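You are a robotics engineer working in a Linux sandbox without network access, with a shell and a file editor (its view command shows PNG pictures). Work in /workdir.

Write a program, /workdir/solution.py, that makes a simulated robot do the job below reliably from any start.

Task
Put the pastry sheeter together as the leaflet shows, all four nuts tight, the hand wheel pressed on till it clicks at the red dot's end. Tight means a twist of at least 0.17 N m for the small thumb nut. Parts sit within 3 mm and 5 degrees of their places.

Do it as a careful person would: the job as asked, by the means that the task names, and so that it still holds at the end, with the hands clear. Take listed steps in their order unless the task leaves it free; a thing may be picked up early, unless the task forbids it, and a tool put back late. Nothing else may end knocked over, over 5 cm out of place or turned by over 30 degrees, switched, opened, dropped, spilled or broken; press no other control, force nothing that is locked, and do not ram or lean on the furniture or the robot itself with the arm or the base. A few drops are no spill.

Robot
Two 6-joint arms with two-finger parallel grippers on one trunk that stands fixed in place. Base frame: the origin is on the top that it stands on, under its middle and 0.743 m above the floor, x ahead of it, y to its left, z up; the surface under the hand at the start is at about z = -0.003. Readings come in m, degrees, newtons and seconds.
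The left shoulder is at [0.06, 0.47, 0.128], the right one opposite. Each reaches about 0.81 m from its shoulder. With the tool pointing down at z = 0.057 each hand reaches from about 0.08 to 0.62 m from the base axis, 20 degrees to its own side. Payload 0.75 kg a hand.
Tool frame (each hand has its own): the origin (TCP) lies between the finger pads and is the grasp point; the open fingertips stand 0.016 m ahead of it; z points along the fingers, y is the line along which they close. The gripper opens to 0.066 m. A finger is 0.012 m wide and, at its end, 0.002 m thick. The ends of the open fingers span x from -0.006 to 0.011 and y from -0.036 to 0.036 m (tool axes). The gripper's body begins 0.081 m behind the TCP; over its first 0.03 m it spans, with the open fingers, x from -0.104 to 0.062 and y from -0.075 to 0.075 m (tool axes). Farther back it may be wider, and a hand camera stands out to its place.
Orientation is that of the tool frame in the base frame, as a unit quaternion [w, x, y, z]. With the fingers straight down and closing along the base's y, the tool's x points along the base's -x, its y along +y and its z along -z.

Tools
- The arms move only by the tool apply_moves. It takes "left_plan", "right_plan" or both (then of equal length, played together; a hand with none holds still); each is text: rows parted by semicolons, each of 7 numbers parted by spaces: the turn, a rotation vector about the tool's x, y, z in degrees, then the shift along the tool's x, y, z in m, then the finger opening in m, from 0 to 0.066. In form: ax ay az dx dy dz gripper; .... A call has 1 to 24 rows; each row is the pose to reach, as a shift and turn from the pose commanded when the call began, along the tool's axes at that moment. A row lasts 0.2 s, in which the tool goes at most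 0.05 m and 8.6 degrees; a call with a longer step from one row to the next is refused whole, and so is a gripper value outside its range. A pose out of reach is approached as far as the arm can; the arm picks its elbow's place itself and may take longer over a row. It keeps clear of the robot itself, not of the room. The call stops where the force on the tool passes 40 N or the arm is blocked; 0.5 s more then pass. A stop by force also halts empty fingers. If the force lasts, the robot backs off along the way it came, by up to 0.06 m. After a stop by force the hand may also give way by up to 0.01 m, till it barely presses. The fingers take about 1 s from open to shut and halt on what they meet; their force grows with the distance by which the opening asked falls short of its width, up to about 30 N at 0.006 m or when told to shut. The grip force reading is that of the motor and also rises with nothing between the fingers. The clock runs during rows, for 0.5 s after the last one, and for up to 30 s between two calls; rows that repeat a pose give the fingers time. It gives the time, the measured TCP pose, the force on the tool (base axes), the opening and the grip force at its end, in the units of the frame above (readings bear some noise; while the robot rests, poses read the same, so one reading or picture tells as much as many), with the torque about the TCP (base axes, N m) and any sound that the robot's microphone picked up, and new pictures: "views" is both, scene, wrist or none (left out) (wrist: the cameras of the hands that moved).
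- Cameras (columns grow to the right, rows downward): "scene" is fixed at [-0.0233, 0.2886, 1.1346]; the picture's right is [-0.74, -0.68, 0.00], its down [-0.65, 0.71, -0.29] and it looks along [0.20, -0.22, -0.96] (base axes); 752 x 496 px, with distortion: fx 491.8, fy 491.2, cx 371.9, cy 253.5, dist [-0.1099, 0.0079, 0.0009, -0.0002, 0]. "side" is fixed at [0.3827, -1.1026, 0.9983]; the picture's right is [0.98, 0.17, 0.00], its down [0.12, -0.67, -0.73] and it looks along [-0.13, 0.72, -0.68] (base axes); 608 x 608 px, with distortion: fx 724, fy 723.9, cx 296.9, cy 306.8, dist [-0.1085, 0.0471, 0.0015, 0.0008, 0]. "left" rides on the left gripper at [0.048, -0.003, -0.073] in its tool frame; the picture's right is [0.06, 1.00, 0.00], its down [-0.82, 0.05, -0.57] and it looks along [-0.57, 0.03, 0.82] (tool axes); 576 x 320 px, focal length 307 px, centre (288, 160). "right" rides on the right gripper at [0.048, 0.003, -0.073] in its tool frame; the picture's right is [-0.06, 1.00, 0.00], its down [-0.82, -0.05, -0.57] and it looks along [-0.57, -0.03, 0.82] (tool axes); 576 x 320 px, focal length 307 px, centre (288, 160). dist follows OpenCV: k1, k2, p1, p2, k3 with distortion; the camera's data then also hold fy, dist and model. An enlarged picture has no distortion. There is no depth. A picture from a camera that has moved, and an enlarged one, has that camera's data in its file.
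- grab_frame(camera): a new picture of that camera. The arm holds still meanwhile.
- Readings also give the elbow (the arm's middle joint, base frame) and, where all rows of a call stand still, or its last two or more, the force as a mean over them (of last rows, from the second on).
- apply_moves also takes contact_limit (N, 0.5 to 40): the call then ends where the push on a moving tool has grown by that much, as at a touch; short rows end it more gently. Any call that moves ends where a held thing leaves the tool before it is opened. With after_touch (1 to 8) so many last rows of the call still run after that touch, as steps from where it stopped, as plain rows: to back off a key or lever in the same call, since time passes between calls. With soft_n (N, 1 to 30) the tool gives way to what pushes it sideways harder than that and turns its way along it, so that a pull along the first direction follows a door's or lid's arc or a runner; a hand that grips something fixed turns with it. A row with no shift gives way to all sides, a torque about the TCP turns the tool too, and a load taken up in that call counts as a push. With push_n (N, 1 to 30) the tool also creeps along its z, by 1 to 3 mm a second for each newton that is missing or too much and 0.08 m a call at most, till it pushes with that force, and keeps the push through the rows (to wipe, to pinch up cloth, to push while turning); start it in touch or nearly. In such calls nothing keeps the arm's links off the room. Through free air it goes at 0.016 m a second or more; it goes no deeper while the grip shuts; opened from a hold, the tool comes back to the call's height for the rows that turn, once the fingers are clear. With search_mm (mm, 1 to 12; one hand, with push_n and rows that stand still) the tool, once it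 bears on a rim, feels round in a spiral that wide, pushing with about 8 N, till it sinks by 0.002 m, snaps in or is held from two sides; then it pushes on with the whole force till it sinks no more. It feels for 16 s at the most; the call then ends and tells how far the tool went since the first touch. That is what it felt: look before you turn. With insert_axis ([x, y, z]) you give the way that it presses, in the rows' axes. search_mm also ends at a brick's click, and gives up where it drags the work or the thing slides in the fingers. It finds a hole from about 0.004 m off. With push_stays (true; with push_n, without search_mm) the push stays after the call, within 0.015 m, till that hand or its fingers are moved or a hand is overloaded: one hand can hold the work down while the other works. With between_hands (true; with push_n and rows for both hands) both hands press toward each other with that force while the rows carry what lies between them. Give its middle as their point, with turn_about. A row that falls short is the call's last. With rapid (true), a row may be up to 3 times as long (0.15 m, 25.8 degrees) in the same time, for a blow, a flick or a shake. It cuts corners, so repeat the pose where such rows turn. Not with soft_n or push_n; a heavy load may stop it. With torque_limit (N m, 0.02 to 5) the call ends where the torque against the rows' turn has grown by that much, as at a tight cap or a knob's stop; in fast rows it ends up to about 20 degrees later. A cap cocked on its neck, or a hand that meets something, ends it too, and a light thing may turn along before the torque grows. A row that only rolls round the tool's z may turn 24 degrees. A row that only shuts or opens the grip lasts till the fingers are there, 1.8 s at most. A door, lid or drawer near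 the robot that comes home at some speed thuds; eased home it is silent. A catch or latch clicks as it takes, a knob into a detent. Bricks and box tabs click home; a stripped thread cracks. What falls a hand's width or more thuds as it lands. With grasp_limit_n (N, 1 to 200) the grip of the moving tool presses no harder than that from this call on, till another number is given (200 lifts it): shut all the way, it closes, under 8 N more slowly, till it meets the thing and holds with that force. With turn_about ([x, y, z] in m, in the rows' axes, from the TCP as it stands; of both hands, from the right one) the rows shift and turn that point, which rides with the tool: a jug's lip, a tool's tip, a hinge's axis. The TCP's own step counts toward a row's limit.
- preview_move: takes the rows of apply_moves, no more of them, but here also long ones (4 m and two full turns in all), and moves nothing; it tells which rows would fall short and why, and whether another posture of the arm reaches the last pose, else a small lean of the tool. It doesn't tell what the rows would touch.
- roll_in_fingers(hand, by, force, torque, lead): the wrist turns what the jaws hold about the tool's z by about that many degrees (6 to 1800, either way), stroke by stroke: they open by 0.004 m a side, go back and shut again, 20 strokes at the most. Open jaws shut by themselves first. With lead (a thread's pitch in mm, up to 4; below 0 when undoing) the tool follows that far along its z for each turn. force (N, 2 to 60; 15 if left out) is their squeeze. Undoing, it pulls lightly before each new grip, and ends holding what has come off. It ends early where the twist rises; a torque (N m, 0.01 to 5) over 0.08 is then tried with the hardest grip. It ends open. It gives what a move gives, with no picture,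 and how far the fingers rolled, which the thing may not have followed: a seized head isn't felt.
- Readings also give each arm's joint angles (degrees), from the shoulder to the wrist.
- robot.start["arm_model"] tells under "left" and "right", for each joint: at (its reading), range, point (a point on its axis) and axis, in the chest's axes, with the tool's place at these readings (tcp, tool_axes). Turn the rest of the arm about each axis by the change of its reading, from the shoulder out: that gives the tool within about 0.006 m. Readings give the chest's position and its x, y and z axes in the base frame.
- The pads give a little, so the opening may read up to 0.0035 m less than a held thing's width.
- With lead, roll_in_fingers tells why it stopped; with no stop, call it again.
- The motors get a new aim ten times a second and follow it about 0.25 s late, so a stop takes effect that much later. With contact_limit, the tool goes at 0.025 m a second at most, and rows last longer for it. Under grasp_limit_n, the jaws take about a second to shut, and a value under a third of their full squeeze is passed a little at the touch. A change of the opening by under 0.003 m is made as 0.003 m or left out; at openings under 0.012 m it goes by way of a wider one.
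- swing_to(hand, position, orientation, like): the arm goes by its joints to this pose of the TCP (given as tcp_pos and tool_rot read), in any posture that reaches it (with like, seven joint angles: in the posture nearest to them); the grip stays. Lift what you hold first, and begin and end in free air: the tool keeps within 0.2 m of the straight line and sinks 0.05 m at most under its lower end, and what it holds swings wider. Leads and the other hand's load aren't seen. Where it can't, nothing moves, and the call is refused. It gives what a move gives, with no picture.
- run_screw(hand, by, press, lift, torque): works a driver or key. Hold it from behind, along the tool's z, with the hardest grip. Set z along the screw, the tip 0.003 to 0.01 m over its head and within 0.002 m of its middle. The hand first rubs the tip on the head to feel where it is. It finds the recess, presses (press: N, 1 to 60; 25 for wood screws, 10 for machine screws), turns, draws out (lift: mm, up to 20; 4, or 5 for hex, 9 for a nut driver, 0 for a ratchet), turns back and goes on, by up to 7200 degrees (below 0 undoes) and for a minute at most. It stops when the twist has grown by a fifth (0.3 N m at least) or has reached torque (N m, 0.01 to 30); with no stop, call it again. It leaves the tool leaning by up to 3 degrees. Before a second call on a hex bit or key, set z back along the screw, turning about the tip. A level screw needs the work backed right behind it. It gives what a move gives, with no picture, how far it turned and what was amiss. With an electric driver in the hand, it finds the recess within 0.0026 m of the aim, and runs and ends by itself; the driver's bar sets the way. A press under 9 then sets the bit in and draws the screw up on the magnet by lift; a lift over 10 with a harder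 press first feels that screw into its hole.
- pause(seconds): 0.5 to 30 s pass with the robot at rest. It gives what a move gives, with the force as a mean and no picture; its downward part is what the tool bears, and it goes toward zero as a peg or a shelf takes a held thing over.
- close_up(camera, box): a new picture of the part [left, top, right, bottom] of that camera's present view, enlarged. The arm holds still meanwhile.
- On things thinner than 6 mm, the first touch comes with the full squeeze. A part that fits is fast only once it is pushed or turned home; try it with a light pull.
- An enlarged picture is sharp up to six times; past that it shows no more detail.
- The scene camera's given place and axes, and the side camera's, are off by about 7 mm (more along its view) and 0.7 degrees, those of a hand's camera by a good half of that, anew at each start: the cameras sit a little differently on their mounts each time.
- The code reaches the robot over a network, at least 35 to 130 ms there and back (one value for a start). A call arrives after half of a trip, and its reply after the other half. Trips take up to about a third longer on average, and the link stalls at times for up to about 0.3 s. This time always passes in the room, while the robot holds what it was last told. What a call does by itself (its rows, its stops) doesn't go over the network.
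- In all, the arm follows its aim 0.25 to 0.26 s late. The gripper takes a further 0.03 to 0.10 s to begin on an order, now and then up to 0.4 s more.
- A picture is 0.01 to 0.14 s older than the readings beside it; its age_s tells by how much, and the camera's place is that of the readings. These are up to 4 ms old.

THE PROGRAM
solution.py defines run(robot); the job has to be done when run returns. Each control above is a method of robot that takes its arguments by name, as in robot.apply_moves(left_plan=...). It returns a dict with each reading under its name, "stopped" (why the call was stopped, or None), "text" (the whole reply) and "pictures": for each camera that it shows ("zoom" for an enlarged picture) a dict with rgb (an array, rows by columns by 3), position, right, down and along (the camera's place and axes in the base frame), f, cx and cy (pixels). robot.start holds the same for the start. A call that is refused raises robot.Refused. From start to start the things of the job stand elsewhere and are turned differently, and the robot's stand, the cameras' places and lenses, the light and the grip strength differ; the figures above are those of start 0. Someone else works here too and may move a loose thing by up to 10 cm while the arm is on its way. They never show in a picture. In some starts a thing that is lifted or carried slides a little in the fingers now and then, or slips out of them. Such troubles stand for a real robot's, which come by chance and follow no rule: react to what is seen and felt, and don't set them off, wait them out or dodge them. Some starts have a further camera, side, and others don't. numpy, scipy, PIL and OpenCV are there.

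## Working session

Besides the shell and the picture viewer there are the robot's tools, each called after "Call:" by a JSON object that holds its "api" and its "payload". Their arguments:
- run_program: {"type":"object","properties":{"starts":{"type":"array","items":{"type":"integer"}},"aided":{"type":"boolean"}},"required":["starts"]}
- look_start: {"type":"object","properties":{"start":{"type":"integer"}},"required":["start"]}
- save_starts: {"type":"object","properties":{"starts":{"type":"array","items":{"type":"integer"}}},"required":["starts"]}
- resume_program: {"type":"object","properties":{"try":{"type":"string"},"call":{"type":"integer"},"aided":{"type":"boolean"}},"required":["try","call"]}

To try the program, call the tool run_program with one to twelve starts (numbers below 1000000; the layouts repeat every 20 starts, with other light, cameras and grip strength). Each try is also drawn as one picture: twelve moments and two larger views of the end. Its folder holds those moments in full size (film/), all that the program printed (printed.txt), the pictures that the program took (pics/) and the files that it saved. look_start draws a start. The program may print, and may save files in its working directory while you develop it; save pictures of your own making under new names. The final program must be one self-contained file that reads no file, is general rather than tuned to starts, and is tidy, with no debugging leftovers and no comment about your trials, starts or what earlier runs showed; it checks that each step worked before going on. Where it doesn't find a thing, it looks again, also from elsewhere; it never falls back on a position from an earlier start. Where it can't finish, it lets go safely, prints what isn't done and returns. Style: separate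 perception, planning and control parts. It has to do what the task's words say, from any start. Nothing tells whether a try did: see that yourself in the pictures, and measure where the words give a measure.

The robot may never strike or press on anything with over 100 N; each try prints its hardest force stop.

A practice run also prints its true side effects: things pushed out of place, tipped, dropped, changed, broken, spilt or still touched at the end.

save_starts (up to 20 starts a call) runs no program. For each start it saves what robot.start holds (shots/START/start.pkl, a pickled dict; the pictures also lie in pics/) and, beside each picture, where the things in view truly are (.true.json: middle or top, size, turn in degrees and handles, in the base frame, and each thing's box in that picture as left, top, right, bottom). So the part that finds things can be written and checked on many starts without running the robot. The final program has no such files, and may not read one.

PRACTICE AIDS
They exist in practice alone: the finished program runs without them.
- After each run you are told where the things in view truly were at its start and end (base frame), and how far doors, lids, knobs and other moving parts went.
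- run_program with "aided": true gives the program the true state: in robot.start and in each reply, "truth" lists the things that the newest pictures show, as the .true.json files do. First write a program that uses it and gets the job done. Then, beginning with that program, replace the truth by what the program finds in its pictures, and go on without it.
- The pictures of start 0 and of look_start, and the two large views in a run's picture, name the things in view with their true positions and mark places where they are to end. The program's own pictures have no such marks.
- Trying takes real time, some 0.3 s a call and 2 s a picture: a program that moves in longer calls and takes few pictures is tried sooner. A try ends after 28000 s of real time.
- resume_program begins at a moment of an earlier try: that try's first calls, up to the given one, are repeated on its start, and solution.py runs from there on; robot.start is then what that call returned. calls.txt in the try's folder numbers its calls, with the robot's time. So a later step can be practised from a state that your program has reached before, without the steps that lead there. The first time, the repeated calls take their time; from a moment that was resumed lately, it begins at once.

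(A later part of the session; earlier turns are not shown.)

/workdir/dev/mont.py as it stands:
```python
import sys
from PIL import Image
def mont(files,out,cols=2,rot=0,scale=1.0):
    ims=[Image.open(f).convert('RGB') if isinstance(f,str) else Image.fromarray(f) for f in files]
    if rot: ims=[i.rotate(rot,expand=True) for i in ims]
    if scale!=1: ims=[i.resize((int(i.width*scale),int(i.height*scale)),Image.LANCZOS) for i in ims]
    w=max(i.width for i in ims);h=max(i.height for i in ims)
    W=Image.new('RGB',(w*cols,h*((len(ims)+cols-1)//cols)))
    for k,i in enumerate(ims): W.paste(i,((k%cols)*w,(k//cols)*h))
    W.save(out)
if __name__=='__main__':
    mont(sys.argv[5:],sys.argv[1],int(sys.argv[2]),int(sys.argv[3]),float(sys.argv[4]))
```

```bash
cd /workdir && cat src/d_track.py dev/lib.py dev/kin.py dev/exp_head.py
```

```text
# =============================================================================
# Perception
# =============================================================================

class Picture:
    """A picture without distortion, and the pose of the camera that took it."""

    def __init__(self, data, camera=None):
        self.rgb = np.ascontiguousarray(data["rgb"], np.uint8)
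        self.f, self.centre = float(data["f"]), np.array([data["cx"], data["cy"]], float)
        self.size = np.array(self.rgb.shape[1::-1])
        self.lens = np.array([[self.f, 0, data["cx"]], [0, data.get("fy", self.f), data["cy"]],
                              [0, 0, 1]])
        self.distortion = np.asarray(data.get("dist", np.zeros(5)), float)
        if self.distortion.any():
            plain = self.lens.copy()
            plain[1, 1] = self.f
            self.rgb = cv2.undistort(self.rgb, self.lens, self.distortion, None, plain)
        axes = np.column_stack([data["right"], data["down"], data["along"]])
        self.told = pose(Rotation.from_matrix(axes).as_matrix(), data["position"])
        self.camera = self.told if camera is None else camera
        self.tones = cv2.GaussianBlur(self.rgb.astype(np.float32) @ TONE_AXES, (0, 0), 0.7)
        self._fields = {}

    def pixels(self, points):
        local = moved(inverse(self.camera), points)
        return self.centre + self.f * local[..., :2] / np.maximum(local[..., 2:], 1e-4)

    def rays(self, pixels):
        flat = (np.asarray(pixels, float) - self.centre) / self.f
        return np.concatenate([flat, np.ones_like(flat[..., :1])], -1) @ self.camera[:3, :3].T

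    def on_level(self, pixels, z):
        rays, eye = self.rays(pixels), self.camera[:3, 3]
        return eye + rays * (z - eye[2]) / np.minimum(rays[..., 2:], -1e-6)

    def holds(self, pixels, margin=2):
        return ((pixels >= margin) & (pixels <= self.size - margin)).all(-1)

    def sample(self, image, pixels):
        grid = (np.asarray(pixels) - 0.5).astype(np.float32).reshape(len(pixels), -1, 2)
        values = cv2.remap(image, grid, None, cv2.INTER_LINEAR, borderMode=cv2.BORDER_REPLICATE)
        return values.reshape(np.shape(pixels)[:-1] + image.shape[2:])

    def edge_field(self, cell):
        """For eight directions, how clearly an edge runs through each cell of pixels."""
        if cell not in self._fields:
            tones = cv2.GaussianBlur(self.tones, (0, 0), 0.5 + 0.15 * cell)
            dx, dy = (cv2.Sobel(tones, cv2.CV_32F, *order, scale=0.125) for order in ((1, 0), (0, 1)))
            xx, yy, xy = (dx * dx).sum(2), (dy * dy).sum(2), (dx * dy).sum(2)
            power = xx + yy + 1e-6
            clear = power / (power + max(2.0 ** 2, 6 * np.median(power)))
            layers = []
            for angle in np.arange(8) * np.pi / 4:
                agree = np.maximum((np.cos(angle) * (xx - yy) + np.sin(angle) * 2 * xy) / power, 0)
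                layer = cv2.blur((clear * agree ** 2).astype(np.float32), (cell | 1, cell | 1))
                layers.append(layer[cell // 2::cell, cell // 2::cell])
            self._fields[cell] = np.array(layers)
        return self._fields[cell]


# Brightness and two colour differences; colour counts more, as shadows have none.
TONE_AXES = np.array([[0.33, 0.8, 0.4], [0.34, -0.8, 0.4], [0.33, 0, -0.8]], np.float32)


def visible_edges(picture, members, where, screens=()):
    """The edge points of a rigid group of (shape, pose in the group) that a picture
    shows past the screens, (shape, pose in the room); all in the group's axes."""
    eye = moved(inverse(where), picture.camera[:3, 3])
    blockers = [(shape, T, -0.05 * MM) for shape, T in members]
    blockers += [(shape, inverse(where) @ T, grown) for shape, T, grown in screens]
    found = []
    for index, (shape, T) in enumerate(members):
        points, tangents, rim = shape.outline(moved(inverse(T), eye))
        found.append(np.c_[moved(T, points), tangents @ T[:3, :3].T, rim, np.full(len(rim), index)])
    found = np.vstack(found)
    found = found[picture.holds(picture.pixels(moved(where, found[:, :3])), 3)]
    for index, (shape, T, grown) in enumerate(blockers):
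        back = inverse(T)
        hidden = shape.hides(moved(back, found[:, :3]), moved(back, eye), grown)
        found = found[~hidden | (found[:, 7] == index)]
    return found[:, :3], found[:, 3:6], found[:, 6] > 0


def drawn(picture, where, points, tangents):
    """Where edge points fall in a picture, and the edges' normals there."""
    pixels = picture.pixels(moved(where, points))
    along = unit(picture.pixels(moved(where, points + 0.1 * MM * tangents)) - pixels)
    return pixels, along[:, ::-1] * (1, -1)


def direction_bins(normals):
    return np.round(np.arctan2(normals[:, 1], normals[:, 0]) * 8 / np.pi).astype(int) % 8


def thinned(pixels, normals, cell):
    keys = np.floor(pixels / cell).astype(int) @ (8, 80000) + direction_bins(normals)
    return np.unique(keys, return_index=True)[1]


class EdgeMatches:
    """For each visible edge point of a model, the edges of a picture that lie near it."""
    CHOICES = 4

    def __init__(self, picture, members, where, screens, reach):
        points, tangents, rim = visible_edges(picture, members, where, screens)
        pixels, normals = drawn(picture, where, points, tangents)
        keep = thinned(pixels, normals, 3)
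        self.picture, self.points, self.rim = picture, points[keep], rim[keep]
        self.pixels, self.normals = pixels[keep], normals[keep]
        self.offsets = self.clarity = np.zeros((0, self.CHOICES))
        if len(keep):
            self._search(int(reach) + 2)

    def _search(self, reach):
        across = np.arange(-reach - 1, reach + 2)[None, :, None, None] * self.normals[:, None, None]
        tangents = (self.normals[:, ::-1] * (1, -1))[:, None, None]
        grid = self.pixels[:, None, None] + across + np.arange(-2, 3)[:, None] * tangents
        tones = self.picture.sample(self.picture.tones, grid)
        profile = tones.mean(2)
        slope = np.linalg.norm(profile[:, 2:] - profile[:, :-2], axis=2) / 2
        sideways = np.linalg.norm(tones[:, 1:-1, 3:].sum(2) - tones[:, 1:-1, :2].sum(2), axis=2) / 6
        before, here, after = slope[:, :-2], slope[:, 1:-1], slope[:, 2:]
        strongest = cv2.dilate(slope, np.ones((1, 7), np.uint8))[:, 1:-1]
        peak = (here > before) & (here >= after) & (here > 0.3 * strongest)
        peak &= here > 2 * sideways[:, 1:-1]
        floor = max(1.5, 2.5 * np.quantile(slope, 0.3))
        clarity = peak * here ** 2 / (here ** 2 + floor ** 2) * np.sqrt(here / (strongest + 1e-6))
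        offsets = np.arange(1 - reach, reach) + 0.5 * (after - before) / np.maximum(
            2 * here - before - after, 1e-6)
        best = np.argsort(-clarity, axis=1)[:, :self.CHOICES]
        self.clarity = np.take_along_axis(clarity, best, 1)
        self.offsets = np.where(self.clarity > 0, np.take_along_axis(offsets, best, 1), 99)

    def residuals(self, where, tolerance):
        """Each point's distance from its likeliest edge, the trust in that edge, and
        how the distance changes with a step of the pose."""
        to_camera = inverse(self.picture.camera) @ where
        local = moved(to_camera, self.points)
        flat = local[:, :2] / local[:, 2:]
        gone = ((self.picture.centre + self.picture.f * flat - self.pixels) * self.normals).sum(1)
        misses = self.offsets - gone[:, None]
        trust = self.clarity * np.exp(-0.5 * (misses / tolerance) ** 2)
        choice = np.arange(len(gone)), trust.argmax(1)
        pull = np.c_[self.normals, -(flat * self.normals).sum(1)] * self.picture.f / local[:, 2:]
        pull = pull @ to_camera[:3, :3]
        return misses[choice], trust[choice], np.c_[np.cross(self.points, pull), pull]


class Fit:
    """A fitted pose, its covariance in its own axes, and how well the edges agree."""

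    def __init__(self, where, covariance, score, count, strain):
        self.where, self.covariance = where, covariance
        self.score, self.count, self.strain = score, count, strain


def fit_edges(pictures, members, prior, covariance, screens=(), start=None, reaches=(8, 4, 2)):
    """Pulls a model onto the edges of the pictures, against a Gaussian prior."""
    stiffness = np.linalg.inv(covariance)
    where = prior if start is None else start
    for reach in reaches:
        matches = [EdgeMatches(picture, members, where, screens, reach) for picture in pictures]
        worth = np.concatenate([np.where(match.rim, 1.0, 0.5) for match in matches])
        for tolerance in np.maximum(reach * np.array([0.6, 0.45, 0.35, 0.25]), 0.7):
            misses, trust, slopes = map(np.concatenate, zip(
                *(match.residuals(where, tolerance) for match in matches)))
            weighted = slopes.T * trust * worth / (1.4 * tolerance) ** 2
            firmness = weighted @ slopes + stiffness
            stray = to_step(inverse(prior) @ where)
            where = where @ from_step(np.linalg.solve(firmness, weighted @ misses - stiffness @ stray))
    trust = np.concatenate([match.residuals(where, 1.0)[1] for match in matches])
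    return Fit(where, np.linalg.inv(firmness), trust @ worth / (worth.sum() + 3), len(worth),
               np.sqrt(stray @ stiffness @ stray))


def slide(field, cell, steps, pixels, normals, worth):
    """Slides a drawing over a padded edge field; gives the best score and its shift."""
    windows = np.lib.stride_tricks.sliding_window_view(field, (2 * steps + 1,) * 2, axis=(1, 2))
    columns, rows = np.clip(pixels // cell, 0, np.array(windows.shape[2:0:-1]) - 1).astype(int).T
    scores = np.tensordot(worth, windows[direction_bins(normals), rows, columns], 1)
    row, column = np.unravel_index(scores.argmax(), scores.shape)
    return scores[row, column] / (worth.sum() + 3), cell * (np.array([column, row]) - steps)


def guesses(picture, members, prior, covariance, screens=(), count=3, most=150):
    """Searches a picture coarsely within three standard deviations of a prior pose.

    The drawing of the model is bent in the ways that the prior allows, and each
    bent drawing is slid over the picture. Gives the best (score, pose) pairs."""
    points, tangents, rim = visible_edges(picture, members, prior, screens)
    keep = thinned(*drawn(picture, prior, points, tangents), 3)
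    keep = keep[::len(keep) // 250 + 1]
    if len(keep) < 10:
        return []
    points, tangents = points[keep], tangents[keep]
    worth = np.where(rim[keep], 1.0, 0.5).astype(np.float32)
    pixels = picture.pixels(moved(prior, points))
    root = np.linalg.cholesky(covariance)
    flow = np.stack([picture.pixels(moved(prior @ from_step(0.01 * step), points)) - pixels
                     for step in root.T], -1) / 0.01
    _, sizes, modes = np.linalg.svd((flow - flow.mean(0)).reshape(-1, 6), full_matrices=False)
    sizes = np.maximum(sizes / np.sqrt(len(points)), 1e-6)
    for cell in (2, 3, 4, 6, 8, 12):
        halves = np.minimum((2.5 * sizes / cell + 0.5).astype(int), 10)
        if np.prod(2 * halves + 1) <= most:
            break
    grid = np.array(list(itertools.product(*(range(-half, half + 1) for half in halves))))
    grid = grid * cell / sizes
    steps = int(min(3 * np.linalg.norm(flow.mean(0), 2), 150) / cell) + 1
    field = np.pad(picture.edge_field(cell), ((0, 0), (steps, steps), (steps, steps)))
    tried = []
    for amounts in grid[np.linalg.norm(grid, axis=1) < 4]:
        bent, normals = drawn(picture, prior @ from_step(root @ (amounts @ modes)), points, tangents)
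        score, offset = slide(field, cell, steps, bent, normals, worth)
        tried.append((score * (1 - 0.005 * amounts @ amounts), bent + offset))
    chosen = []
    for score, aim in sorted(tried, key=lambda entry: -entry[0]):
        if len(chosen) < count and all(np.abs(aim - other).mean() > cell for _, other in chosen):
            chosen.append((score, aim))
    flow = flow.reshape(-1, 6)
    firmness = flow.T @ flow + 4 * cell ** 2 * np.eye(6)
    results = []
    for score, aim in chosen:
        amounts = np.zeros(6)
        for _ in range(4):
            miss = aim - picture.pixels(moved(prior @ from_step(root @ amounts), points))
            amounts += np.linalg.solve(firmness, flow.T @ miss.ravel() - 4 * cell ** 2 * amounts)
        results.append((score, prior @ from_step(root @ amounts)))
    return results


def locate(pictures, members, prior, covariance, screens=(), count=3):
    """The best fit of a model near a prior pose; the first picture serves the search."""
    starts = [start for _, start in guesses(pictures[0], members, prior, covariance, screens, count)]
    fits = [fit_edges(pictures[:1], members, prior, covariance, screens, start, (6, 3))
            for start in starts or [prior]]
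    best = max(fits, key=lambda fit: fit.score - 0.002 * fit.strain ** 2)
    reaches = (3, 2) if len(pictures) == 1 else (8, 4, 2)
    return fit_edges(pictures, members, prior, covariance, screens, best.where, reaches)


import glob, pickle, json, sys, time, os
for _f in sorted(glob.glob('/workdir/src/[a-y]_*.py')):
    exec(compile(open(_f).read(), _f, 'exec'))
from PIL import Image
sys.path.insert(0,'/workdir/dev')
from mont import mont
np.set_printoptions(precision=2, suppress=True, linewidth=170)
def overlay(pic, groups, screens=(), up=2, img=None):
    im = cv2.resize(pic.rgb, None, fx=up, fy=up, interpolation=cv2.INTER_CUBIC) if img is None else img
    for members, where in groups:
        p,t,rim = visible_edges(pic, members, where, screens)
        px,n = drawn(pic, where, p, t)
        for a,b,r in zip(px,n,rim):
            d=b[::-1]*(1,-1)*0.8
            cv2.line(im, tuple(((a*up-0.5-d)*16).astype(int)), tuple(((a*up-0.5+d)*16).astype(int)), (255,0,255) if r else (0,255,255), 1, cv2.LINE_AA, 4)
    return im
def show(T): 
    s=to_step(T); return np.r_[s[:3]/DEG, s[3:]/MM]
def load(f): return Picture(pickle.load(open(f,'rb')))
def readlog(run):
    out=[]
    with open(f'/workdir/runs/{run}/log.pkl','rb') as f:
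        while True:
            try: out.append(pickle.load(f))
            except EOFError: break
    return out
def rtcp(r,h):
    q=r[h+'_tool_rot']; return pose(Rotation.from_quat([q[1],q[2],q[3],q[0]]).as_matrix(),r[h+'_tcp_pos'])
def truth(s): return json.load(open(f'/workdir/shots/{s%20}/pics/000_scene.true.json'))['things']
def true_frame(th):
    f=[t for t in th if 'frame' in t['name']][0]
    nom={'sheeter frame':499,'flour pan':207,'steel drive roller':288.3,'white upper roller':268.3,'feed board':226.1,'finger guard':195.2}
    k=sum(sum(t['size']) for t in th if t['name'] in nom)/sum(nom[t['name']] for t in th if t['name'] in nom)*1000
    return shift([*f['centre'][:2],f['foot_top_z'][0]])@turn(EZ,f['yaw']),k
I4=np.eye(4)
def refine_shape(make,params,views,free=None,iters=4,reach=4,cov=None,verbose=True,damp=0.5):
    """views: [picture, where, k, screens]; joint fit of shape params (mm) and per-view poses"""
    from scipy.spatial import cKDTree
    names=free or list(params); cov=spread(5,10) if cov is None else cov
    for it in range(iters):
        H=np.eye(len(names))*damp; g=np.zeros(len(names)); cache={}; sc=[]
        for v in views:
            pic,where,k,scr=v[:4]
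            if k not in cache: cache[k]=[make(k,**params)]+[make(k,**{**params,n:params[n]+0.02}) for n in names]
            shs=cache[k]; M=[(shs[0],I4)]
            f=fit_edges([pic],M,v[4] if len(v)>4 else where,cov,scr,where,reaches=(reach,2)); where=v[1]=f.where; sc.append(f.score)
            m=EdgeMatches(pic,M,where,scr,reach*2); r,w,J=m.residuals(where,max(0.7,reach/(1+it)/1.5)); w=w*np.where(m.rim,1,.5)
            eye=moved(inverse(where),pic.camera[:3,3]); P=[]
            for s in shs[1:]:
                pts=s.outline(eye)[0]; d,i=cKDTree(pts).query(m.points)
                P.append(((pts[i]-m.points)*J[:,3:]).sum(1)/0.02*(d<0.1*MM))
            P=np.array(P).T
            A=(J.T*w)@J+np.linalg.inv(cov); B=(J.T*w)@P
            H+=(P.T*w)@P-B.T@np.linalg.solve(A,B); g+=(P.T*w)@r-B.T@np.linalg.solve(A,(J.T*w)@r)
        d=np.linalg.solve(H,g)
        for n,x in zip(names,d): params[n]+=float(np.clip(x,-1.5,1.5))
        if verbose and it in (0,iters-1): print('score %.3f'%np.mean(sc),' '.join(f'{n}={params[n]:.2f}({s:.2f})' for n,s in zip(names,np.sqrt(np.diag(np.linalg.inv(H))))))
    return params
import numpy as np
from scipy.spatial.transform import Rotation as Rot
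def q2R(q): return Rot.from_quat([q[1],q[2],q[3],q[0]]).as_matrix()
def R2q(R):
    q=Rot.from_matrix(R).as_quat(); return [float(q[3]),float(q[0]),float(q[1]),float(q[2])]
def rot(axis,deg): return Rot.from_rotvec(np.radians(deg)*np.asarray(axis,float)).as_matrix()
def unit(v): v=np.asarray(v,float); return v/np.linalg.norm(v)
def pose(R,p):
    T=np.eye(4); T[:3,:3]=R; T[:3,3]=p; return T
def cam_pose(p): return pose(np.column_stack([p['right'],p['down'],p['along']]),p['position'])
def tcp(r,h): return pose(q2R(r[h+'_tool_rot']),r[h+'_tcp_pos'])
def ik(hand,T):
    s=1 if hand=='right' else -1
    sh=np.array([0.06,-0.47*s,0.128])
    w=T[:3,3]-0.1998*T[:3,2]-sh
    az=np.arctan2(w[1],w[0]); r=np.hypot(w[0],w[1]); d=np.hypot(r,w[2])
    a,b=0.30585,0.30
    if d>a+b-0.002 or d<0.05: return []
    up=np.arctan2(r,w[2])-np.arccos((a*a+d*d-b*b)/(2*a*d))
    fo=np.arctan2(r,w[2])+np.arccos((b*b+d*d-a*a)/(2*b*d))
    q2=np.degrees(up)-11.23; q4=np.degrees(fo)-q2
    M=(rot([0,0,1],np.degrees(az))@rot([0,1,0],np.degrees(fo))).T@T[:3,:3]
    e=Rot.from_matrix(M).as_euler('ZYZ',degrees=True)
    out=[]
    wrap=lambda x:(x+180)%360-180
    for q5,q6,q7 in (e,(wrap(e[0]+180),-e[1],wrap(e[2]+180))):
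        q=np.array([s*np.degrees(az),q2,0,q4,s*q5,q6,s*q7])
        lo=np.array([-175,-104,0,2,-175,-105,-175]);hi=np.array([175,70,0,178,175,126,175])
        if (q>=lo).all() and (q<=hi).all(): out.append(q)
    return out
import pickle
class Log:
    def __init__(s,robot):
        s.r=robot; s.start=robot.start; s.Refused=robot.Refused; s.f=open('log.pkl','wb'); s.tag=None
        pickle.dump(('start',{},robot.start,None),s.f)
    def __getattr__(s,n):
        def call(**k):
            r=getattr(s.r,n)(**k); pickle.dump((n,k,r,s.tag),s.f); s.f.flush(); return r
        return call
class Exp:
    def __init__(s,robot):
        s.r=Log(robot); d=s.last=robot.start
        s.X={h:np.linalg.inv(tcp(d,h))@cam_pose(d['pictures'][h]) for h in ('left','right')}
        s.cmd={h:tcp(d,h) for h in s.X}; s.g={h:0.066 for h in s.X}
    def swing(s,h,T):
        q=ik(h,T)
        if not q: return False
        try: s.last=s.r.swing_to(hand=h,position=list(map(float,T[:3,3])),orientation=R2q(T[:3,:3]),like=list(map(float,q[0])))
        except s.r.Refused as e: print(e); return False
        s.cmd[h]=T; return True
    def rows(s,h,Ts,g=None,**k):
        if g is not None: s.g[h]=g
        out=[]
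        for T in Ts:
            D=np.linalg.inv(s.cmd[h])@T
            out.append(' '.join(f'{v:.6f}' for v in np.r_[Rot.from_matrix(D[:3,:3]).as_rotvec(degrees=True),D[:3,3],s.g[h]]))
        s.cmd[h]=Ts[-1]
        s.last=s.r.apply_moves(**{h+'_plan':'; '.join(out)},**k); return s.last
    def lookpose(s,h,c,az,el,dist,lead=10):
        e=np.array(c)+dist*np.array([np.cos(np.radians(el))*np.cos(np.radians(az)),np.cos(np.radians(el))*np.sin(np.radians(az)),np.sin(np.radians(el))])
        z=unit(np.subtract(c,e)); x=unit(np.cross([0,0,1],z)); y=np.cross(z,x)
        return pose(np.column_stack([x,y,z])@rot([1,0,0],-lead),e)@np.linalg.inv(s.X[h])
    def zoom(s,h,p,c,size):
        v=np.linalg.inv(cam_pose(p))@np.r_[c,1]; u=p['cx']+p['f']*v[0]/v[2]; w=p['cy']+p['f']*v[1]/v[2]; H,W=p['rgb'].shape[:2]; z=min(p['f']*size/v[2]/2,H/2-.1)
        a=W/H; u=np.clip(u,z*a,W-z*a); w=np.clip(w,z,H-z)
        return s.r.close_up(camera=h,box=[float(max(0,u-z*a)),float(max(0,w-z)),float(min(W,u+z*a)),float(min(H,w+z))])
def down(p,yaw=0): return pose(rot([0,0,1],yaw)@np.diag([-1.,1,-1]),p)
def fk(h,q):
    s=1 if h=='right' else -1
    sh=lambda p:pose(np.eye(3),p); Z=lambda a:pose(rot([0,0,1],a),[0,0,0]); Y=lambda a:pose(rot([0,1,0],a),[0,0,0])
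    return sh([0.06,-0.47*s,0.128])@Z(s*q[0])@Y(q[1])@sh([0.05955,0,0.3])@Y(q[2])@sh([0,0,0.3])@Z(s*q[3])@Y(q[4])@sh([0,0,0.1998])@Z(s*q[5])
```

```bash
cd /workdir && cat dev/t7.py dev/t8.py dev/t9.py dev/t10.py dev/t3.py; ls runs runs/009_start0 shots/0 shots/0/pics start0/pics
```

```text
exec(open('/workdir/dev/lib.py').read())
P=dict(X0=-2,X1=9.5,T=1.5,Y=0,YI=4.5,XL=-22,XH=20,XO=20,YO=25,YL=4.5)
def fingers(g,X0,X1,T,Y,YI,XL,XH,XO,YO,YL):
    so=[]
    for s in (-1,1):
        pts=[(X0,Y,16),(X1,Y,16),(X0,Y+T,16),(X1,Y+T,16),(XL,YI,-34),(XH,YI,-34),(XH,YO,-34),(XL,YO,-34)]
        so.append(polyhedron([(x,s*(y+g*500),z) for x,y,z in pts],'k',0.01,1.0))
        e=so[-1].edges; so[-1].edges=e[e[:,2]>-20]
    return Shape(so)
views=[];info=[]
def add(r,h,g,data,name):
    p=Picture(data); p.camera=inverse(rtcp(r,h))@p.told
    p.camera=X[h]
    cov=carried(p.camera,spread(0.4,4))
    f=locate([p],[(fingers(g,**P),I4)],I4,cov); views.append([p,f.where,g,(),I4]); info.append((name,h,g))
L=readlog('009_start0'); d=L[0][2]; X={h:inverse(rtcp(d,h))@Picture(d['pictures'][h]).told for h in HANDS}
for n,kw,r,tag in L:
    if 'left_tcp_pos' in r: last=r
    if tag and tag[0] in('fing','fingz') and r.get('pictures') and tag[2]>0: add(last,tag[1],tag[2],list(r['pictures'].values())[0],tag[0])
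for s in range(20):
    d=pickle.load(open(f'shots/{s}/start.pkl','rb')); X={h:inverse(rtcp(d,h))@Picture(d['pictures'][h]).told for h in HANDS}
    for h in HANDS: add(d,h,0.066,d['pictures'][h],s)
refine_shape(fingers,P,views,free=['X0','T','Y','YI','XL','XH','YO'],iters=8,reach=5,cov=spread(0.4,4))
out=[]
for v,i in zip(views,info):
    C=inverse(v[1])@v[0].camera; o=np.r_[show(v[1])[:3],C[:3,3]/MM]
    if isinstance(i[0],str): print(i,o)
    else: out.append(o)
out=np.array(out); print(out[::2].mean(0),out[::2].std(0),out[1::2].mean(0),out[1::2].std(0))
mont([overlay(v[0],[([(fingers(v[2],**P),I4)],v[1])],up=1.3) for v in (views[0],views[5])],'dev/m.png',2)
exec(open('/workdir/dev/lib.py').read())
def block(top,bottom):
    def f(k,H,X,BY,FX,FY,N0,N1,ND):
        t=ND*top;b=ND*bottom
        so=[box((-X,X),(-N0,N0),(b,H-t),'c',.2,1)]
        for s in (-1,1):
            so+=[prism((-X,X),[(s*N0,b),(s*N1,0),(s*N1,H),(s*N0,H-t)],'c',.2,1),box((-X,X),(s*N1,s*BY),(0,H),'c',.2,1)]
            so+=[box((u*FX,u*X),(s*BY,s*FY),(0,H),'c',.2,1) for u in (-1,1)]
        return Shape(so,(),k)
    return f
B=dict(X=9.6,BY=11.9,FX=6.6,FY=17.1,N0=2.4,N1=6.9,ND=5.5)
def pan(k,X,Y,H,T,F,BV):
    so=[box((-X,X),(-Y,Y),(0,F),'c',.9,3)]
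    for s in (-1,1): so+=[box((-X,X),(s*Y,s*(Y-T)),(F,H),'c',BV,3),box((s*X,s*(X-T)),(T-Y,Y-T),(F,H),'c',BV,3)]
    return Shape(so,(),k)
def roller(k,R,L,CR,CL,SR,A,Bq,CT):
    so=[cylinder((-L,0,0),(L,0,0),R,'c',.8,3)]
    for s,e in ((-1,A),(1,Bq)): so+=[cylinder((s*L,0,0),(s*CL,0,0),CR,'c',taper=CT),cylinder((s*CL,0,0),(s*e,0,0),SR,'c',taper=1.2)]
    return Shape(so,(),k)
def bar(k,X,Y,H,R,SY): return Shape([box((-X,X),(-Y,Y),(0,H),'c',.6,1.5)],[circle(np.array([0,s*SY,H]),EZ,R) for s in (-1,1)],k)
def board(k,X,Y,H,T,L0,L1,LY,BV): return Shape([box((-X,X),(-Y,Y),(H-T,H),'c',BV,3)]+[box((s*L0,s*L1),(-LY,LY),(0,H-T),'c',.5) for s in (-1,1)],(),k)
def guard(k,X,Y,H): return Shape([box((-X,X),(-Y,Y),(0,H),'c',.4,2)],(),k)
def nut(k,R,Z,H,CR,HR): return Shape([cylinder((0,0,Z),(0,0,H),R,'c',.8,1.5),cylinder((0,0,0),(0,0,Z),CR,'c')],[circle(np.array([0,0,H]),EZ,HR)],k)
def wheel(k,R,T,HR,HL,CZ,CR,CL,BR): return Shape([cylinder((-T,0,0),(T,0,0),R,'c',.8),cylinder((-HL,0,0),(-T,0,0),HR,'c'),cylinder((T,0,CZ),(CL,0,CZ),CR,'c',taper=1.2)],[circle(np.array([-HL,0,0]),-EX,BR)],k)
MODELS={'flour pan':(pan,dict(X=74,Y=23,H=13,T=2,F=2,BV=.8)),'brass bearing':(block(1,0),dict(H=17.9,**B)),'blue gap block':(block(1,1),dict(H=38.9,**B)),'black bearing':(block(0,1),dict(H=24.3,**B)),
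'steel drive roller':(roller,dict(R=18.1,L=60,CR=8,CL=74,SR=5,A=98,Bq=118,CT=2.5)),'white upper roller':(roller,dict(R=18.1,L=60,CR=8,CL=74,SR=5,A=98,Bq=98,CT=2.5)),
'clamp bar':(bar,dict(X=9,Y=39,H=10,R=4,SY=26)),'feed board':(board,dict(X=60,Y=28,H=50.1,T=9,L0=36,L1=54,LY=21,BV=1)),'finger guard':(guard,dict(X=78,Y=2,H=35.2)),
'small thumb nut':(nut,dict(R=11.3,Z=4,H=16,CR=7,HR=3.7)),'wheel':(wheel,dict(R=29,T=5,HR=10,HL=15,CZ=20,CR=5.5,CL=30,BR=5.5))}
L=readlog('009_start0'); th=L[0][2]['truth']; W,k=true_frame(th); ims=[]
fing=lambda g: Shape([polyhedron([(x,s*(y+g*500),z) for x,y,z in [(-2.7,0,16),(7.3,0,16),(-2.7,1.6,16),(7.3,1.6,16),(-29,7.5,-58),(22,7.5,-58),(-29,35,-58),(22,35,-58)]],'k') for s in (-1,1)])
F=fing(0.066); X={'left':(50,-3,-78.8),'right':(48.1,3.9,-80.3)}
for name,(make,P) in MODELS.items():
    if len(sys.argv)>1 and name not in sys.argv: continue
    if name=='wheel': T0=shift([0.175,-0.285,0.031])@turn(EZ,-80); cov0=spread(np.array([1,1,8]),8)
    else:
        t=[t for t in th if t['name']==name][0]; cov0=spread(.3,.5)
        T0=shift([*t['centre'][:2],t['foot_top_z'][0] if 'roller' not in name else t['centre'][2]])@turn(EZ,t['yaw']-(90 if 'roller' in name else 0))
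        if 'steel' in name: T0=T0@shift([-0.01*k,0,0])
    views=[]
    for n,kw,r,tag in L:
        if 'left_tcp_pos' in r: last=r
        if not(tag and tag[0] in('part','partz') and tag[2]==name): continue
        h=tag[1]; p=Picture(list(r['pictures'].values())[0]); M=[(make(k,**P),I4)]
        __name__='x'
        if 'chain' not in globals(): _P=P; exec(open('/workdir/dev/t3.py').read().replace("exec(open('/workdir/dev/lib.py').read())","")); P=_P
        T=chain(h,qof(h,last)+{'left':[-1.38,.39,-.44,1.54,2.44,-4.74],'right':[-.97,-.3,.02,1.97,1.05,2.64]}[h])[-1]
        p.camera=T@pose((inverse(rtcp(last,h))@p.told)[:3,:3],np.array(X[h])*MM); scr=[(F,T,1*MM)]
        cov=carried(inverse(T0)@T,spread(.4,2))+cov0
        if tag[0]=='part': f=locate([p],M,T0,cov,scr)
        else:
            f=fit_edges([p],M,T0,cov,scr,f.where)
            if f.score>.3: views.append([p,f.where,k,scr])
            if name=='wheel': print(show(f.where),f.score)
    print(name,len(views)); refine_shape(make,P,views,iters=4,reach=3,cov=spread(.2,1),damp=3)
    for v in views[:2]:
        im=overlay(v[0],[([(make(k,**P),I4)],v[1])],v[3],up=1); c=v[0].pixels(moved(v[1],make(k,**P).middle)); x=int(np.clip(c[0]-150,0,276)); ims.append(im[:,x:x+300])
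mont(ims,'dev/m.png',6,180)
exec(open('/workdir/dev/lib.py').read())
def block(top,bottom):
    def f(k,H,X,BY,FX,FY,N0,N1,ND):
        t=ND*top;b=ND*bottom
        so=[box((-X,X),(-N0,N0),(b,H-t),'c',.2,1)]
        for s in (-1,1):
            so+=[prism((-X,X),[(s*N0,b),(s*N1,0),(s*N1,H),(s*N0,H-t)],'c',.2,1),box((-X,X),(s*N1,s*BY),(0,H),'c',.2,1)]
            so+=[box((u*FX,u*X),(s*BY,s*FY),(0,H),'c',.2,1) for u in (-1,1)]
        return Shape(so,(),k)
    return f
B=dict(X=9.6,BY=11.9,FX=6.6,FY=17.1,N0=2.4,N1=6.9,ND=5.5)
def pan(k,X,Y,H,T,F,BV):
    so=[box((-X,X),(-Y,Y),(0,F),'c',.9,3)]
    for s in (-1,1): so+=[box((-X,X),(s*Y,s*(Y-T)),(F,H),'c',BV,3),box((s*X,s*(X-T)),(T-Y,Y-T),(F,H),'c',BV,3)]
    return Shape(so,(),k)
def roller(k,R,L,CR,CL,SR,A,Bq,CT):
    so=[cylinder((-L,0,0),(L,0,0),R,'c',.8,3)]
    for s,e in ((-1,A),(1,Bq)): so+=[cylinder((s*L,0,0),(s*CL,0,0),CR,'c',taper=CT),cylinder((s*CL,0,0),(s*e,0,0),SR,'c',taper=1.2)]
    return Shape(so,(),k)
def bar(k,X,Y,H,R,SY): return Shape([box((-X,X),(-Y,Y),(0,H),'c',.6,1.5)],[circle(np.array([0,s*SY,H]),EZ,R) for s in (-1,1)],k)
def board(k,X,Y,H,T,L0,L1,LY,BV): return Shape([box((-X,X),(-Y,Y),(H-T,H),'c',BV,3)]+[box((s*L0,s*L1),(-LY,LY),(0,H-T),'c',.5) for s in (-1,1)],(),k)
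def guard(k,X,Y,H): return Shape([box((-X,X),(-Y,Y),(0,H),'c',.4,2)],(),k)
def nut(k,R,Z,H,CR,HR): return Shape([cylinder((0,0,Z),(0,0,H),R,'c',.8,1.5),cylinder((0,0,0),(0,0,Z),CR,'c')],[circle(np.array([0,0,H]),EZ,HR)],k)
def wheel(k,R,T,HR,HL,CZ,CR,CL,BR): return Shape([cylinder((-T,0,0),(T,0,0),R,'c',.8),cylinder((-HL,0,0),(-T,0,0),HR,'c'),cylinder((T,0,CZ),(CL,0,CZ),CR,'c',taper=1.2)],[circle(np.array([-HL,0,0]),-EX,BR)],k)
MODELS={'flour pan':(pan,dict(X=74,Y=23,H=13,T=2,F=2,BV=.8)),'brass bearing':(block(1,0),dict(H=17.9,**B)),'blue gap block':(block(1,1),dict(H=38.9,**B)),'black bearing':(block(0,1),dict(H=24.3,**B)),
'steel drive roller':(roller,dict(R=18.1,L=60,CR=8,CL=74,SR=5,A=98,Bq=118,CT=2.5)),'white upper roller':(roller,dict(R=18.1,L=60,CR=8,CL=74,SR=5,A=98,Bq=98,CT=2.5)),
'clamp bar':(bar,dict(X=9,Y=39,H=10,R=4,SY=26)),'feed board':(board,dict(X=60,Y=28,H=50.1,T=9,L0=36,L1=54,LY=21,BV=1)),'finger guard':(guard,dict(X=78,Y=2,H=35.2)),
'small thumb nut':(nut,dict(R=11.3,Z=4,H=16,CR=7,HR=3.7)),'wheel':(wheel,dict(R=29,T=5,HR=10,HL=15,CZ=20,CR=5.5,CL=30,BR=5.5))}
def wheel2(k,R,T,HR,HL,CZ,CR,CL,BR,Z0,SX,SY,ST,JX,JY,JH):
    return Shape([cylinder((-T,0,0),(T,0,0),R,'c',.8),cylinder((-HL,0,0),(-T,0,0),HR,'c'),cylinder((T,0,CZ),(CL,0,CZ),CR,'c',taper=1.2),box((-SX,SX),(-SY,SY),(Z0,Z0+ST),'c',.8)]+[box((s*(T+.5),s*JX),(-JY,JY),(Z0+ST,Z0+JH),'c',.8) for s in (-1,1)],[circle(np.array([-HL,0,0]),-EX,BR)],k)
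def guard2(k,SX,SY,J0,J1,JY,JH,ST): return Shape([box((-78,78),(-2,2),(0,35.2),'c',.4,2),box((-SX,SX),(-SY,SY),(-6,ST),'c',.8)]+[box((s*J0,s*J1),(u*2.4,u*JY),(ST,JH),'c',.6) for s in (-1,1) for u in (-1,1)],(),k)
def roller2(k,SX,Y0,Y1,ST,J0,J1,JY0,JY1,JH):
    so=[cylinder((-60,y,0),(60,y,0),18.1,'c',.8,3) for y in (0,-70)]
    return Shape(so+[box((-SX,SX),(Y0,Y1),(-23.9,ST),'c',.8)]+[box((s*J0,s*J1),(y+u*JY0,y+u*JY1),(ST,JH),'c',.6) for s in (-1,1) for u in (-1,1) for y in (0,-70)],(),k)
MODELS={'wheel':(wheel2,dict(R=31,T=6,HR=11.5,HL=18,CZ=21,CR=6.3,CL=34,BR=5.5,Z0=-37,SX=23,SY=38,ST=5,JX=14,JY=28,JH=20)),
'finger guard':(guard2,dict(SX=50,SY=11,J0=39,J1=49,JY=11,JH=10,ST=0)),
'white upper roller':(roller2,dict(SX=45,Y0=-94,Y1=24,ST=-18.5,J0=32,J1=42,JY0=12,JY1=20,JH=-13))}
L=readlog('009_start0'); th=L[0][2]['truth']; W,k=true_frame(th); ims=[]
fing=lambda g: Shape([polyhedron([(x,s*(y+g*500),z) for x,y,z in [(-2.7,0,16),(7.3,0,16),(-2.7,1.6,16),(7.3,1.6,16),(-29,7.5,-58),(22,7.5,-58),(-29,35,-58),(22,35,-58)]],'k') for s in (-1,1)])
F=fing(0.066); X={'left':(50,-3,-78.8),'right':(48.1,3.9,-80.3)}
for name,(make,P) in MODELS.items():
    if len(sys.argv)>1 and name not in sys.argv: continue
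    if name=='wheel': T0=shift([0.158,-0.273,0.032])@turn(EZ,-78.5); cov0=spread(np.array([.3,.3,1.5]),2)
    else:
        t=[t for t in th if t['name']==name][0]; cov0=spread(.3,.5)
        T0=shift([*t['centre'][:2],t['foot_top_z'][0] if 'roller' not in name else t['centre'][2]])@turn(EZ,t['yaw']-(90 if 'roller' in name else 0)+(180 if 'white' in name else 0))
        if 'steel' in name: T0=T0@shift([-0.01*k,0,0])
    views=[]
    for n,kw,r,tag in L:
        if 'left_tcp_pos' in r: last=r
        if not(tag and tag[0] in('part','partz') and tag[2]==name): continue
        h=tag[1]; p=Picture(list(r['pictures'].values())[0]); M=[(make(k,**P),I4)]
        __name__='x'
        if 'chain' not in globals(): _P=P; exec(open('/workdir/dev/t3.py').read().replace("exec(open('/workdir/dev/lib.py').read())","")); P=_P
        T=chain(h,qof(h,last)+{'left':[-1.38,.39,-.44,1.54,2.44,-4.74],'right':[-.97,-.3,.02,1.97,1.05,2.64]}[h])[-1]
        p.camera=T@pose((inverse(rtcp(last,h))@p.told)[:3,:3],np.array(X[h])*MM); scr=[(F,T,1*MM)]
        cov=carried(inverse(T0)@T,spread(.4,2))+cov0
        if tag[0]=='part': f=locate([p],M,T0,cov,scr)
        else:
            f=fit_edges([p],M,T0,cov,scr,f.where)
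            if f.score>.2: views.append([p,f.where,k,scr])
            if 0: print(show(f.where),f.score)
    print(name,len(views)); refine_shape(make,P,views,iters=9,reach=6,cov=spread(.2,1),damp=3)
    print([show(v[1]) for v in views[:6]])
    for v in views[:6]:
        im=overlay(v[0],[([(make(k,**P),I4)],v[1])],v[3],up=1); c=v[0].pixels(moved(v[1],make(k,**P).middle)); x=int(np.clip(c[0]-150,0,276)); ims.append(im[:,x:x+300])
mont(ims,'dev/m.png',6,180)
exec(open('/workdir/dev/lib.py').read())
P=dict(W=80,B=12,X=85,Y0=12.5,H=110.3,S=28,PH=25,PT=1.6,SH=128,ST=1,C=2.2,CZ=2.2,BV=2.5,GC=-29.6,GI=3,GO=5.6,GX=72.6,GZ0=68,GZ1=108.4,GF=3)
def frame(k,W,B,X,Y0,H,S,PH,PT,SH,ST,C,CZ,BV,GC,GI,GO,GX,GZ0,GZ1,GF):
    so=[box((-105,105),(-W,W),(0,B),'g',BV,4)]; T=6
    for sx in (-1,1):
        xs=(sx*(X-T),sx*(X+T))
        so.append(box(xs,(-Y0,Y0),(B,S),'g'))
        gx=(sx*GX,sx*(X-T))
        so+=[box(gx,(GC-GO,GC+GO),(GZ0-GF,GZ0),'g')]
        for sy in (-1,1):
            so.append(prism(gx,[(GC+sy*GI,GZ0),(GC+sy*GO,GZ0),(GC+sy*GO,GZ1),(GC+sy*(GO-1),GZ1),(GC+sy*GI,GZ1-4)],'g',.1))
            so.append(prism(xs,[(sy*Y0,B),(sy*39,B),(sy*39,H),(sy*(Y0+C),H),(sy*Y0,H-CZ)],'g'))
            so.append(cylinder((sx*X,sy*26,H),(sx*X,sy*26,SH),2.9,'s',taper=ST))
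            so.append(cylinder((sx*45,sy*49,B),(sx*45,sy*49,PH),3.95,'s',taper=PT))
    return Shape(so,[circle(np.array([88,-60,B+.6]),EZ,7.1)],k)
views=[]
_,rec=pickle.load(open('dev/t2.pkl','rb')); i=0
for run in ('006_start0','006_start3','006_start10'):
    L=readlog(run); W,k=true_frame(L[0][2]['truth'])
    for n,kw,r,tag in L[1:]:
        if not tag or not r.get('pictures'): continue
        x=rec[i]; i+=1
        if tag[0]=='zoom' and x[5]>.35: views.append([Picture(r['pictures']['zoom']),x[4],k,()])
W,k=true_frame(truth(0))
for n in ('scene_frame','side_frame'):
    p=load(f'runs/005_start0/{n}.pkl'); f=locate([p],[(frame(k,**P),I4)],W,spread(.7,12)); views+=[[p,f.where,k,()] for _ in range(3)]
refine_shape(frame,P,views,free=[n for n in P if n!='B'],iters=6,reach=4)
im=overlay(p,[([(frame(k,**P),I4)],views[-1][1])],up=4)
mont([im[280:1000,700:1700]],'dev/m2.png',1)
exec(open('/workdir/dev/lib.py').read())
import kin
from scipy.optimize import least_squares
P,rec=pickle.load(open('dev/t2.pkl','rb'))
def chain(h,q):
    s=1 if h=='right' else -1
    T=shift([0.06,-0.47*s,0.128])@turn(EZ,s*q[0]); F=[T]
    T=T@turn(EY,q[1]); F.append(T)
    T=T@shift([0.05955,0,0.3])@turn(EY,q[2]); F.append(T)
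    T=T@shift([0,0,0.2])@turn(EZ,s*q[3]); F.append(T)
    T=T@shift([0,0,0.1])@turn(EY,q[4]); F.append(T)
    T=T@shift([0,0,0.1998])@turn(EZ,s*q[5]); F.append(T)
    return F
def grav(h,q):
    F=chain(h,q); s=1 if h=='right' else -1
    ms=[0,0.8,0.32,0.41,0.12,0.8]; cs=[(0,0,0),(0.02,0,0.2),(0,0,0.1),(0,0,0.05),(0,0,0.05),(0.01,0,-0.1)]
    ax=[s*EZ,EY,EY,s*EZ,EY,s*EZ]
    return np.array([sum(np.cross(moved(F[j],cs[j])-F[i][:3,3],[0,0,-9.81*ms[j]])@(F[i][:3,:3]@ax[i]) for j in range(i,6)) for i in range(6)])
def qof(h,r):
    q0=np.array(r[h+'_joint angles']); qs=kin.ik(h,rtcp(r,h)) or [q0]
    return np.delete(min(qs,key=lambda q:np.abs(q-q0).sum()),2)
if __name__=='__main__':
 for run in ('006_start0','006_start3','006_start10'):
  W,k=true_frame(truth(int(run.split('start')[1])))
  for h in HANDS:
    R=[x for x in rec if x[0]==run and x[1][1]==h and x[1][0]=='view' and x[5]>0.4]
    qs=[qof(h,x[2]) for x in R]; X0=inverse(rtcp(R[0][2],h))@R[0][3]
    obs=[inverse(x[3])@x[4] for x in R]; gs=[grav(h,q) for q in qs]
    def res(p,mode,raw=False):
        out=[]
        for q,o,g in zip(qs,obs,gs):
            T=chain(h,q+p[:6]+(p[18:24]*g if mode else 0))[-1]
            Tm=W@from_step(p[12:18]*np.r_[[DEG]*3,[MM]*3])@inverse(o)@inverse(X0@from_step(p[6:12]*np.r_[[DEG]*3,[MM]*3]))
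            out.append(show(inverse(T)@Tm))
        if raw: return np.array(out)
        return np.r_[(np.array(out)/[.2,.2,.2,1,1,1]).ravel(),p/np.r_[[3]*6,[.4]*3,[4]*3,.01,.01,.3,.3,.3,.3,[1]*6]]
    for mode in (0,1):
        s=least_squares(res,np.zeros(24),args=(mode,),loss='soft_l1')
        print(run,h,len(R),'rms',res(s.x,mode,True).std(0),'off',s.x[:6],'X',s.x[6:12],'c',s.x[18:])
  if run=='006_start0':
   for h in HANDS[1:]:
    R=[x for x in rec if x[0]==run and x[1][1]==h and x[1][0]=='step']
    X0=inverse(rtcp(R[0][2],h))@R[0][3]; T0=None
    for x in R:
        Tm=W@inverse(x[4])@x[3]@inverse(X0); T=rtcp(x[2],h); U=x[1][2]; Tc=x[3]@inverse(X0)
        if T0 is None: T0,Tm0,U0=T,Tm,U
        print(x[1][3:],(U-U0)[:3,3]/MM,(T-U0)[:3,3]/MM,(Tc-T0)[:3,3]/MM,(Tm-Tm0)[:3,3]/MM,show(inverse(Tm0)@Tm)[:3],x[2][h+'_ft_force'])
runs:
002_start0
003_start0
004_start0
005_start0
006_start0
006_start10
006_start3
007_start0
008_start0
009_start0

runs/009_start0:
calls.txt
film
film.png
log.pkl
out.txt
pics
printed.txt
solution.py

shots/0:
pics
start.pkl

shots/0/pics:
000_left.json
000_left.png
000_left.true.json
000_right.json
000_right.png
000_right.true.json
000_scene.json
000_scene.png
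000_scene.true.json
000_side.json
000_side.png
000_side.true.json

start0/pics:
000_left.json
000_left.png
000_right.json
000_right.png
000_scene.json
000_scene.png
000_side.json
000_side.png
```

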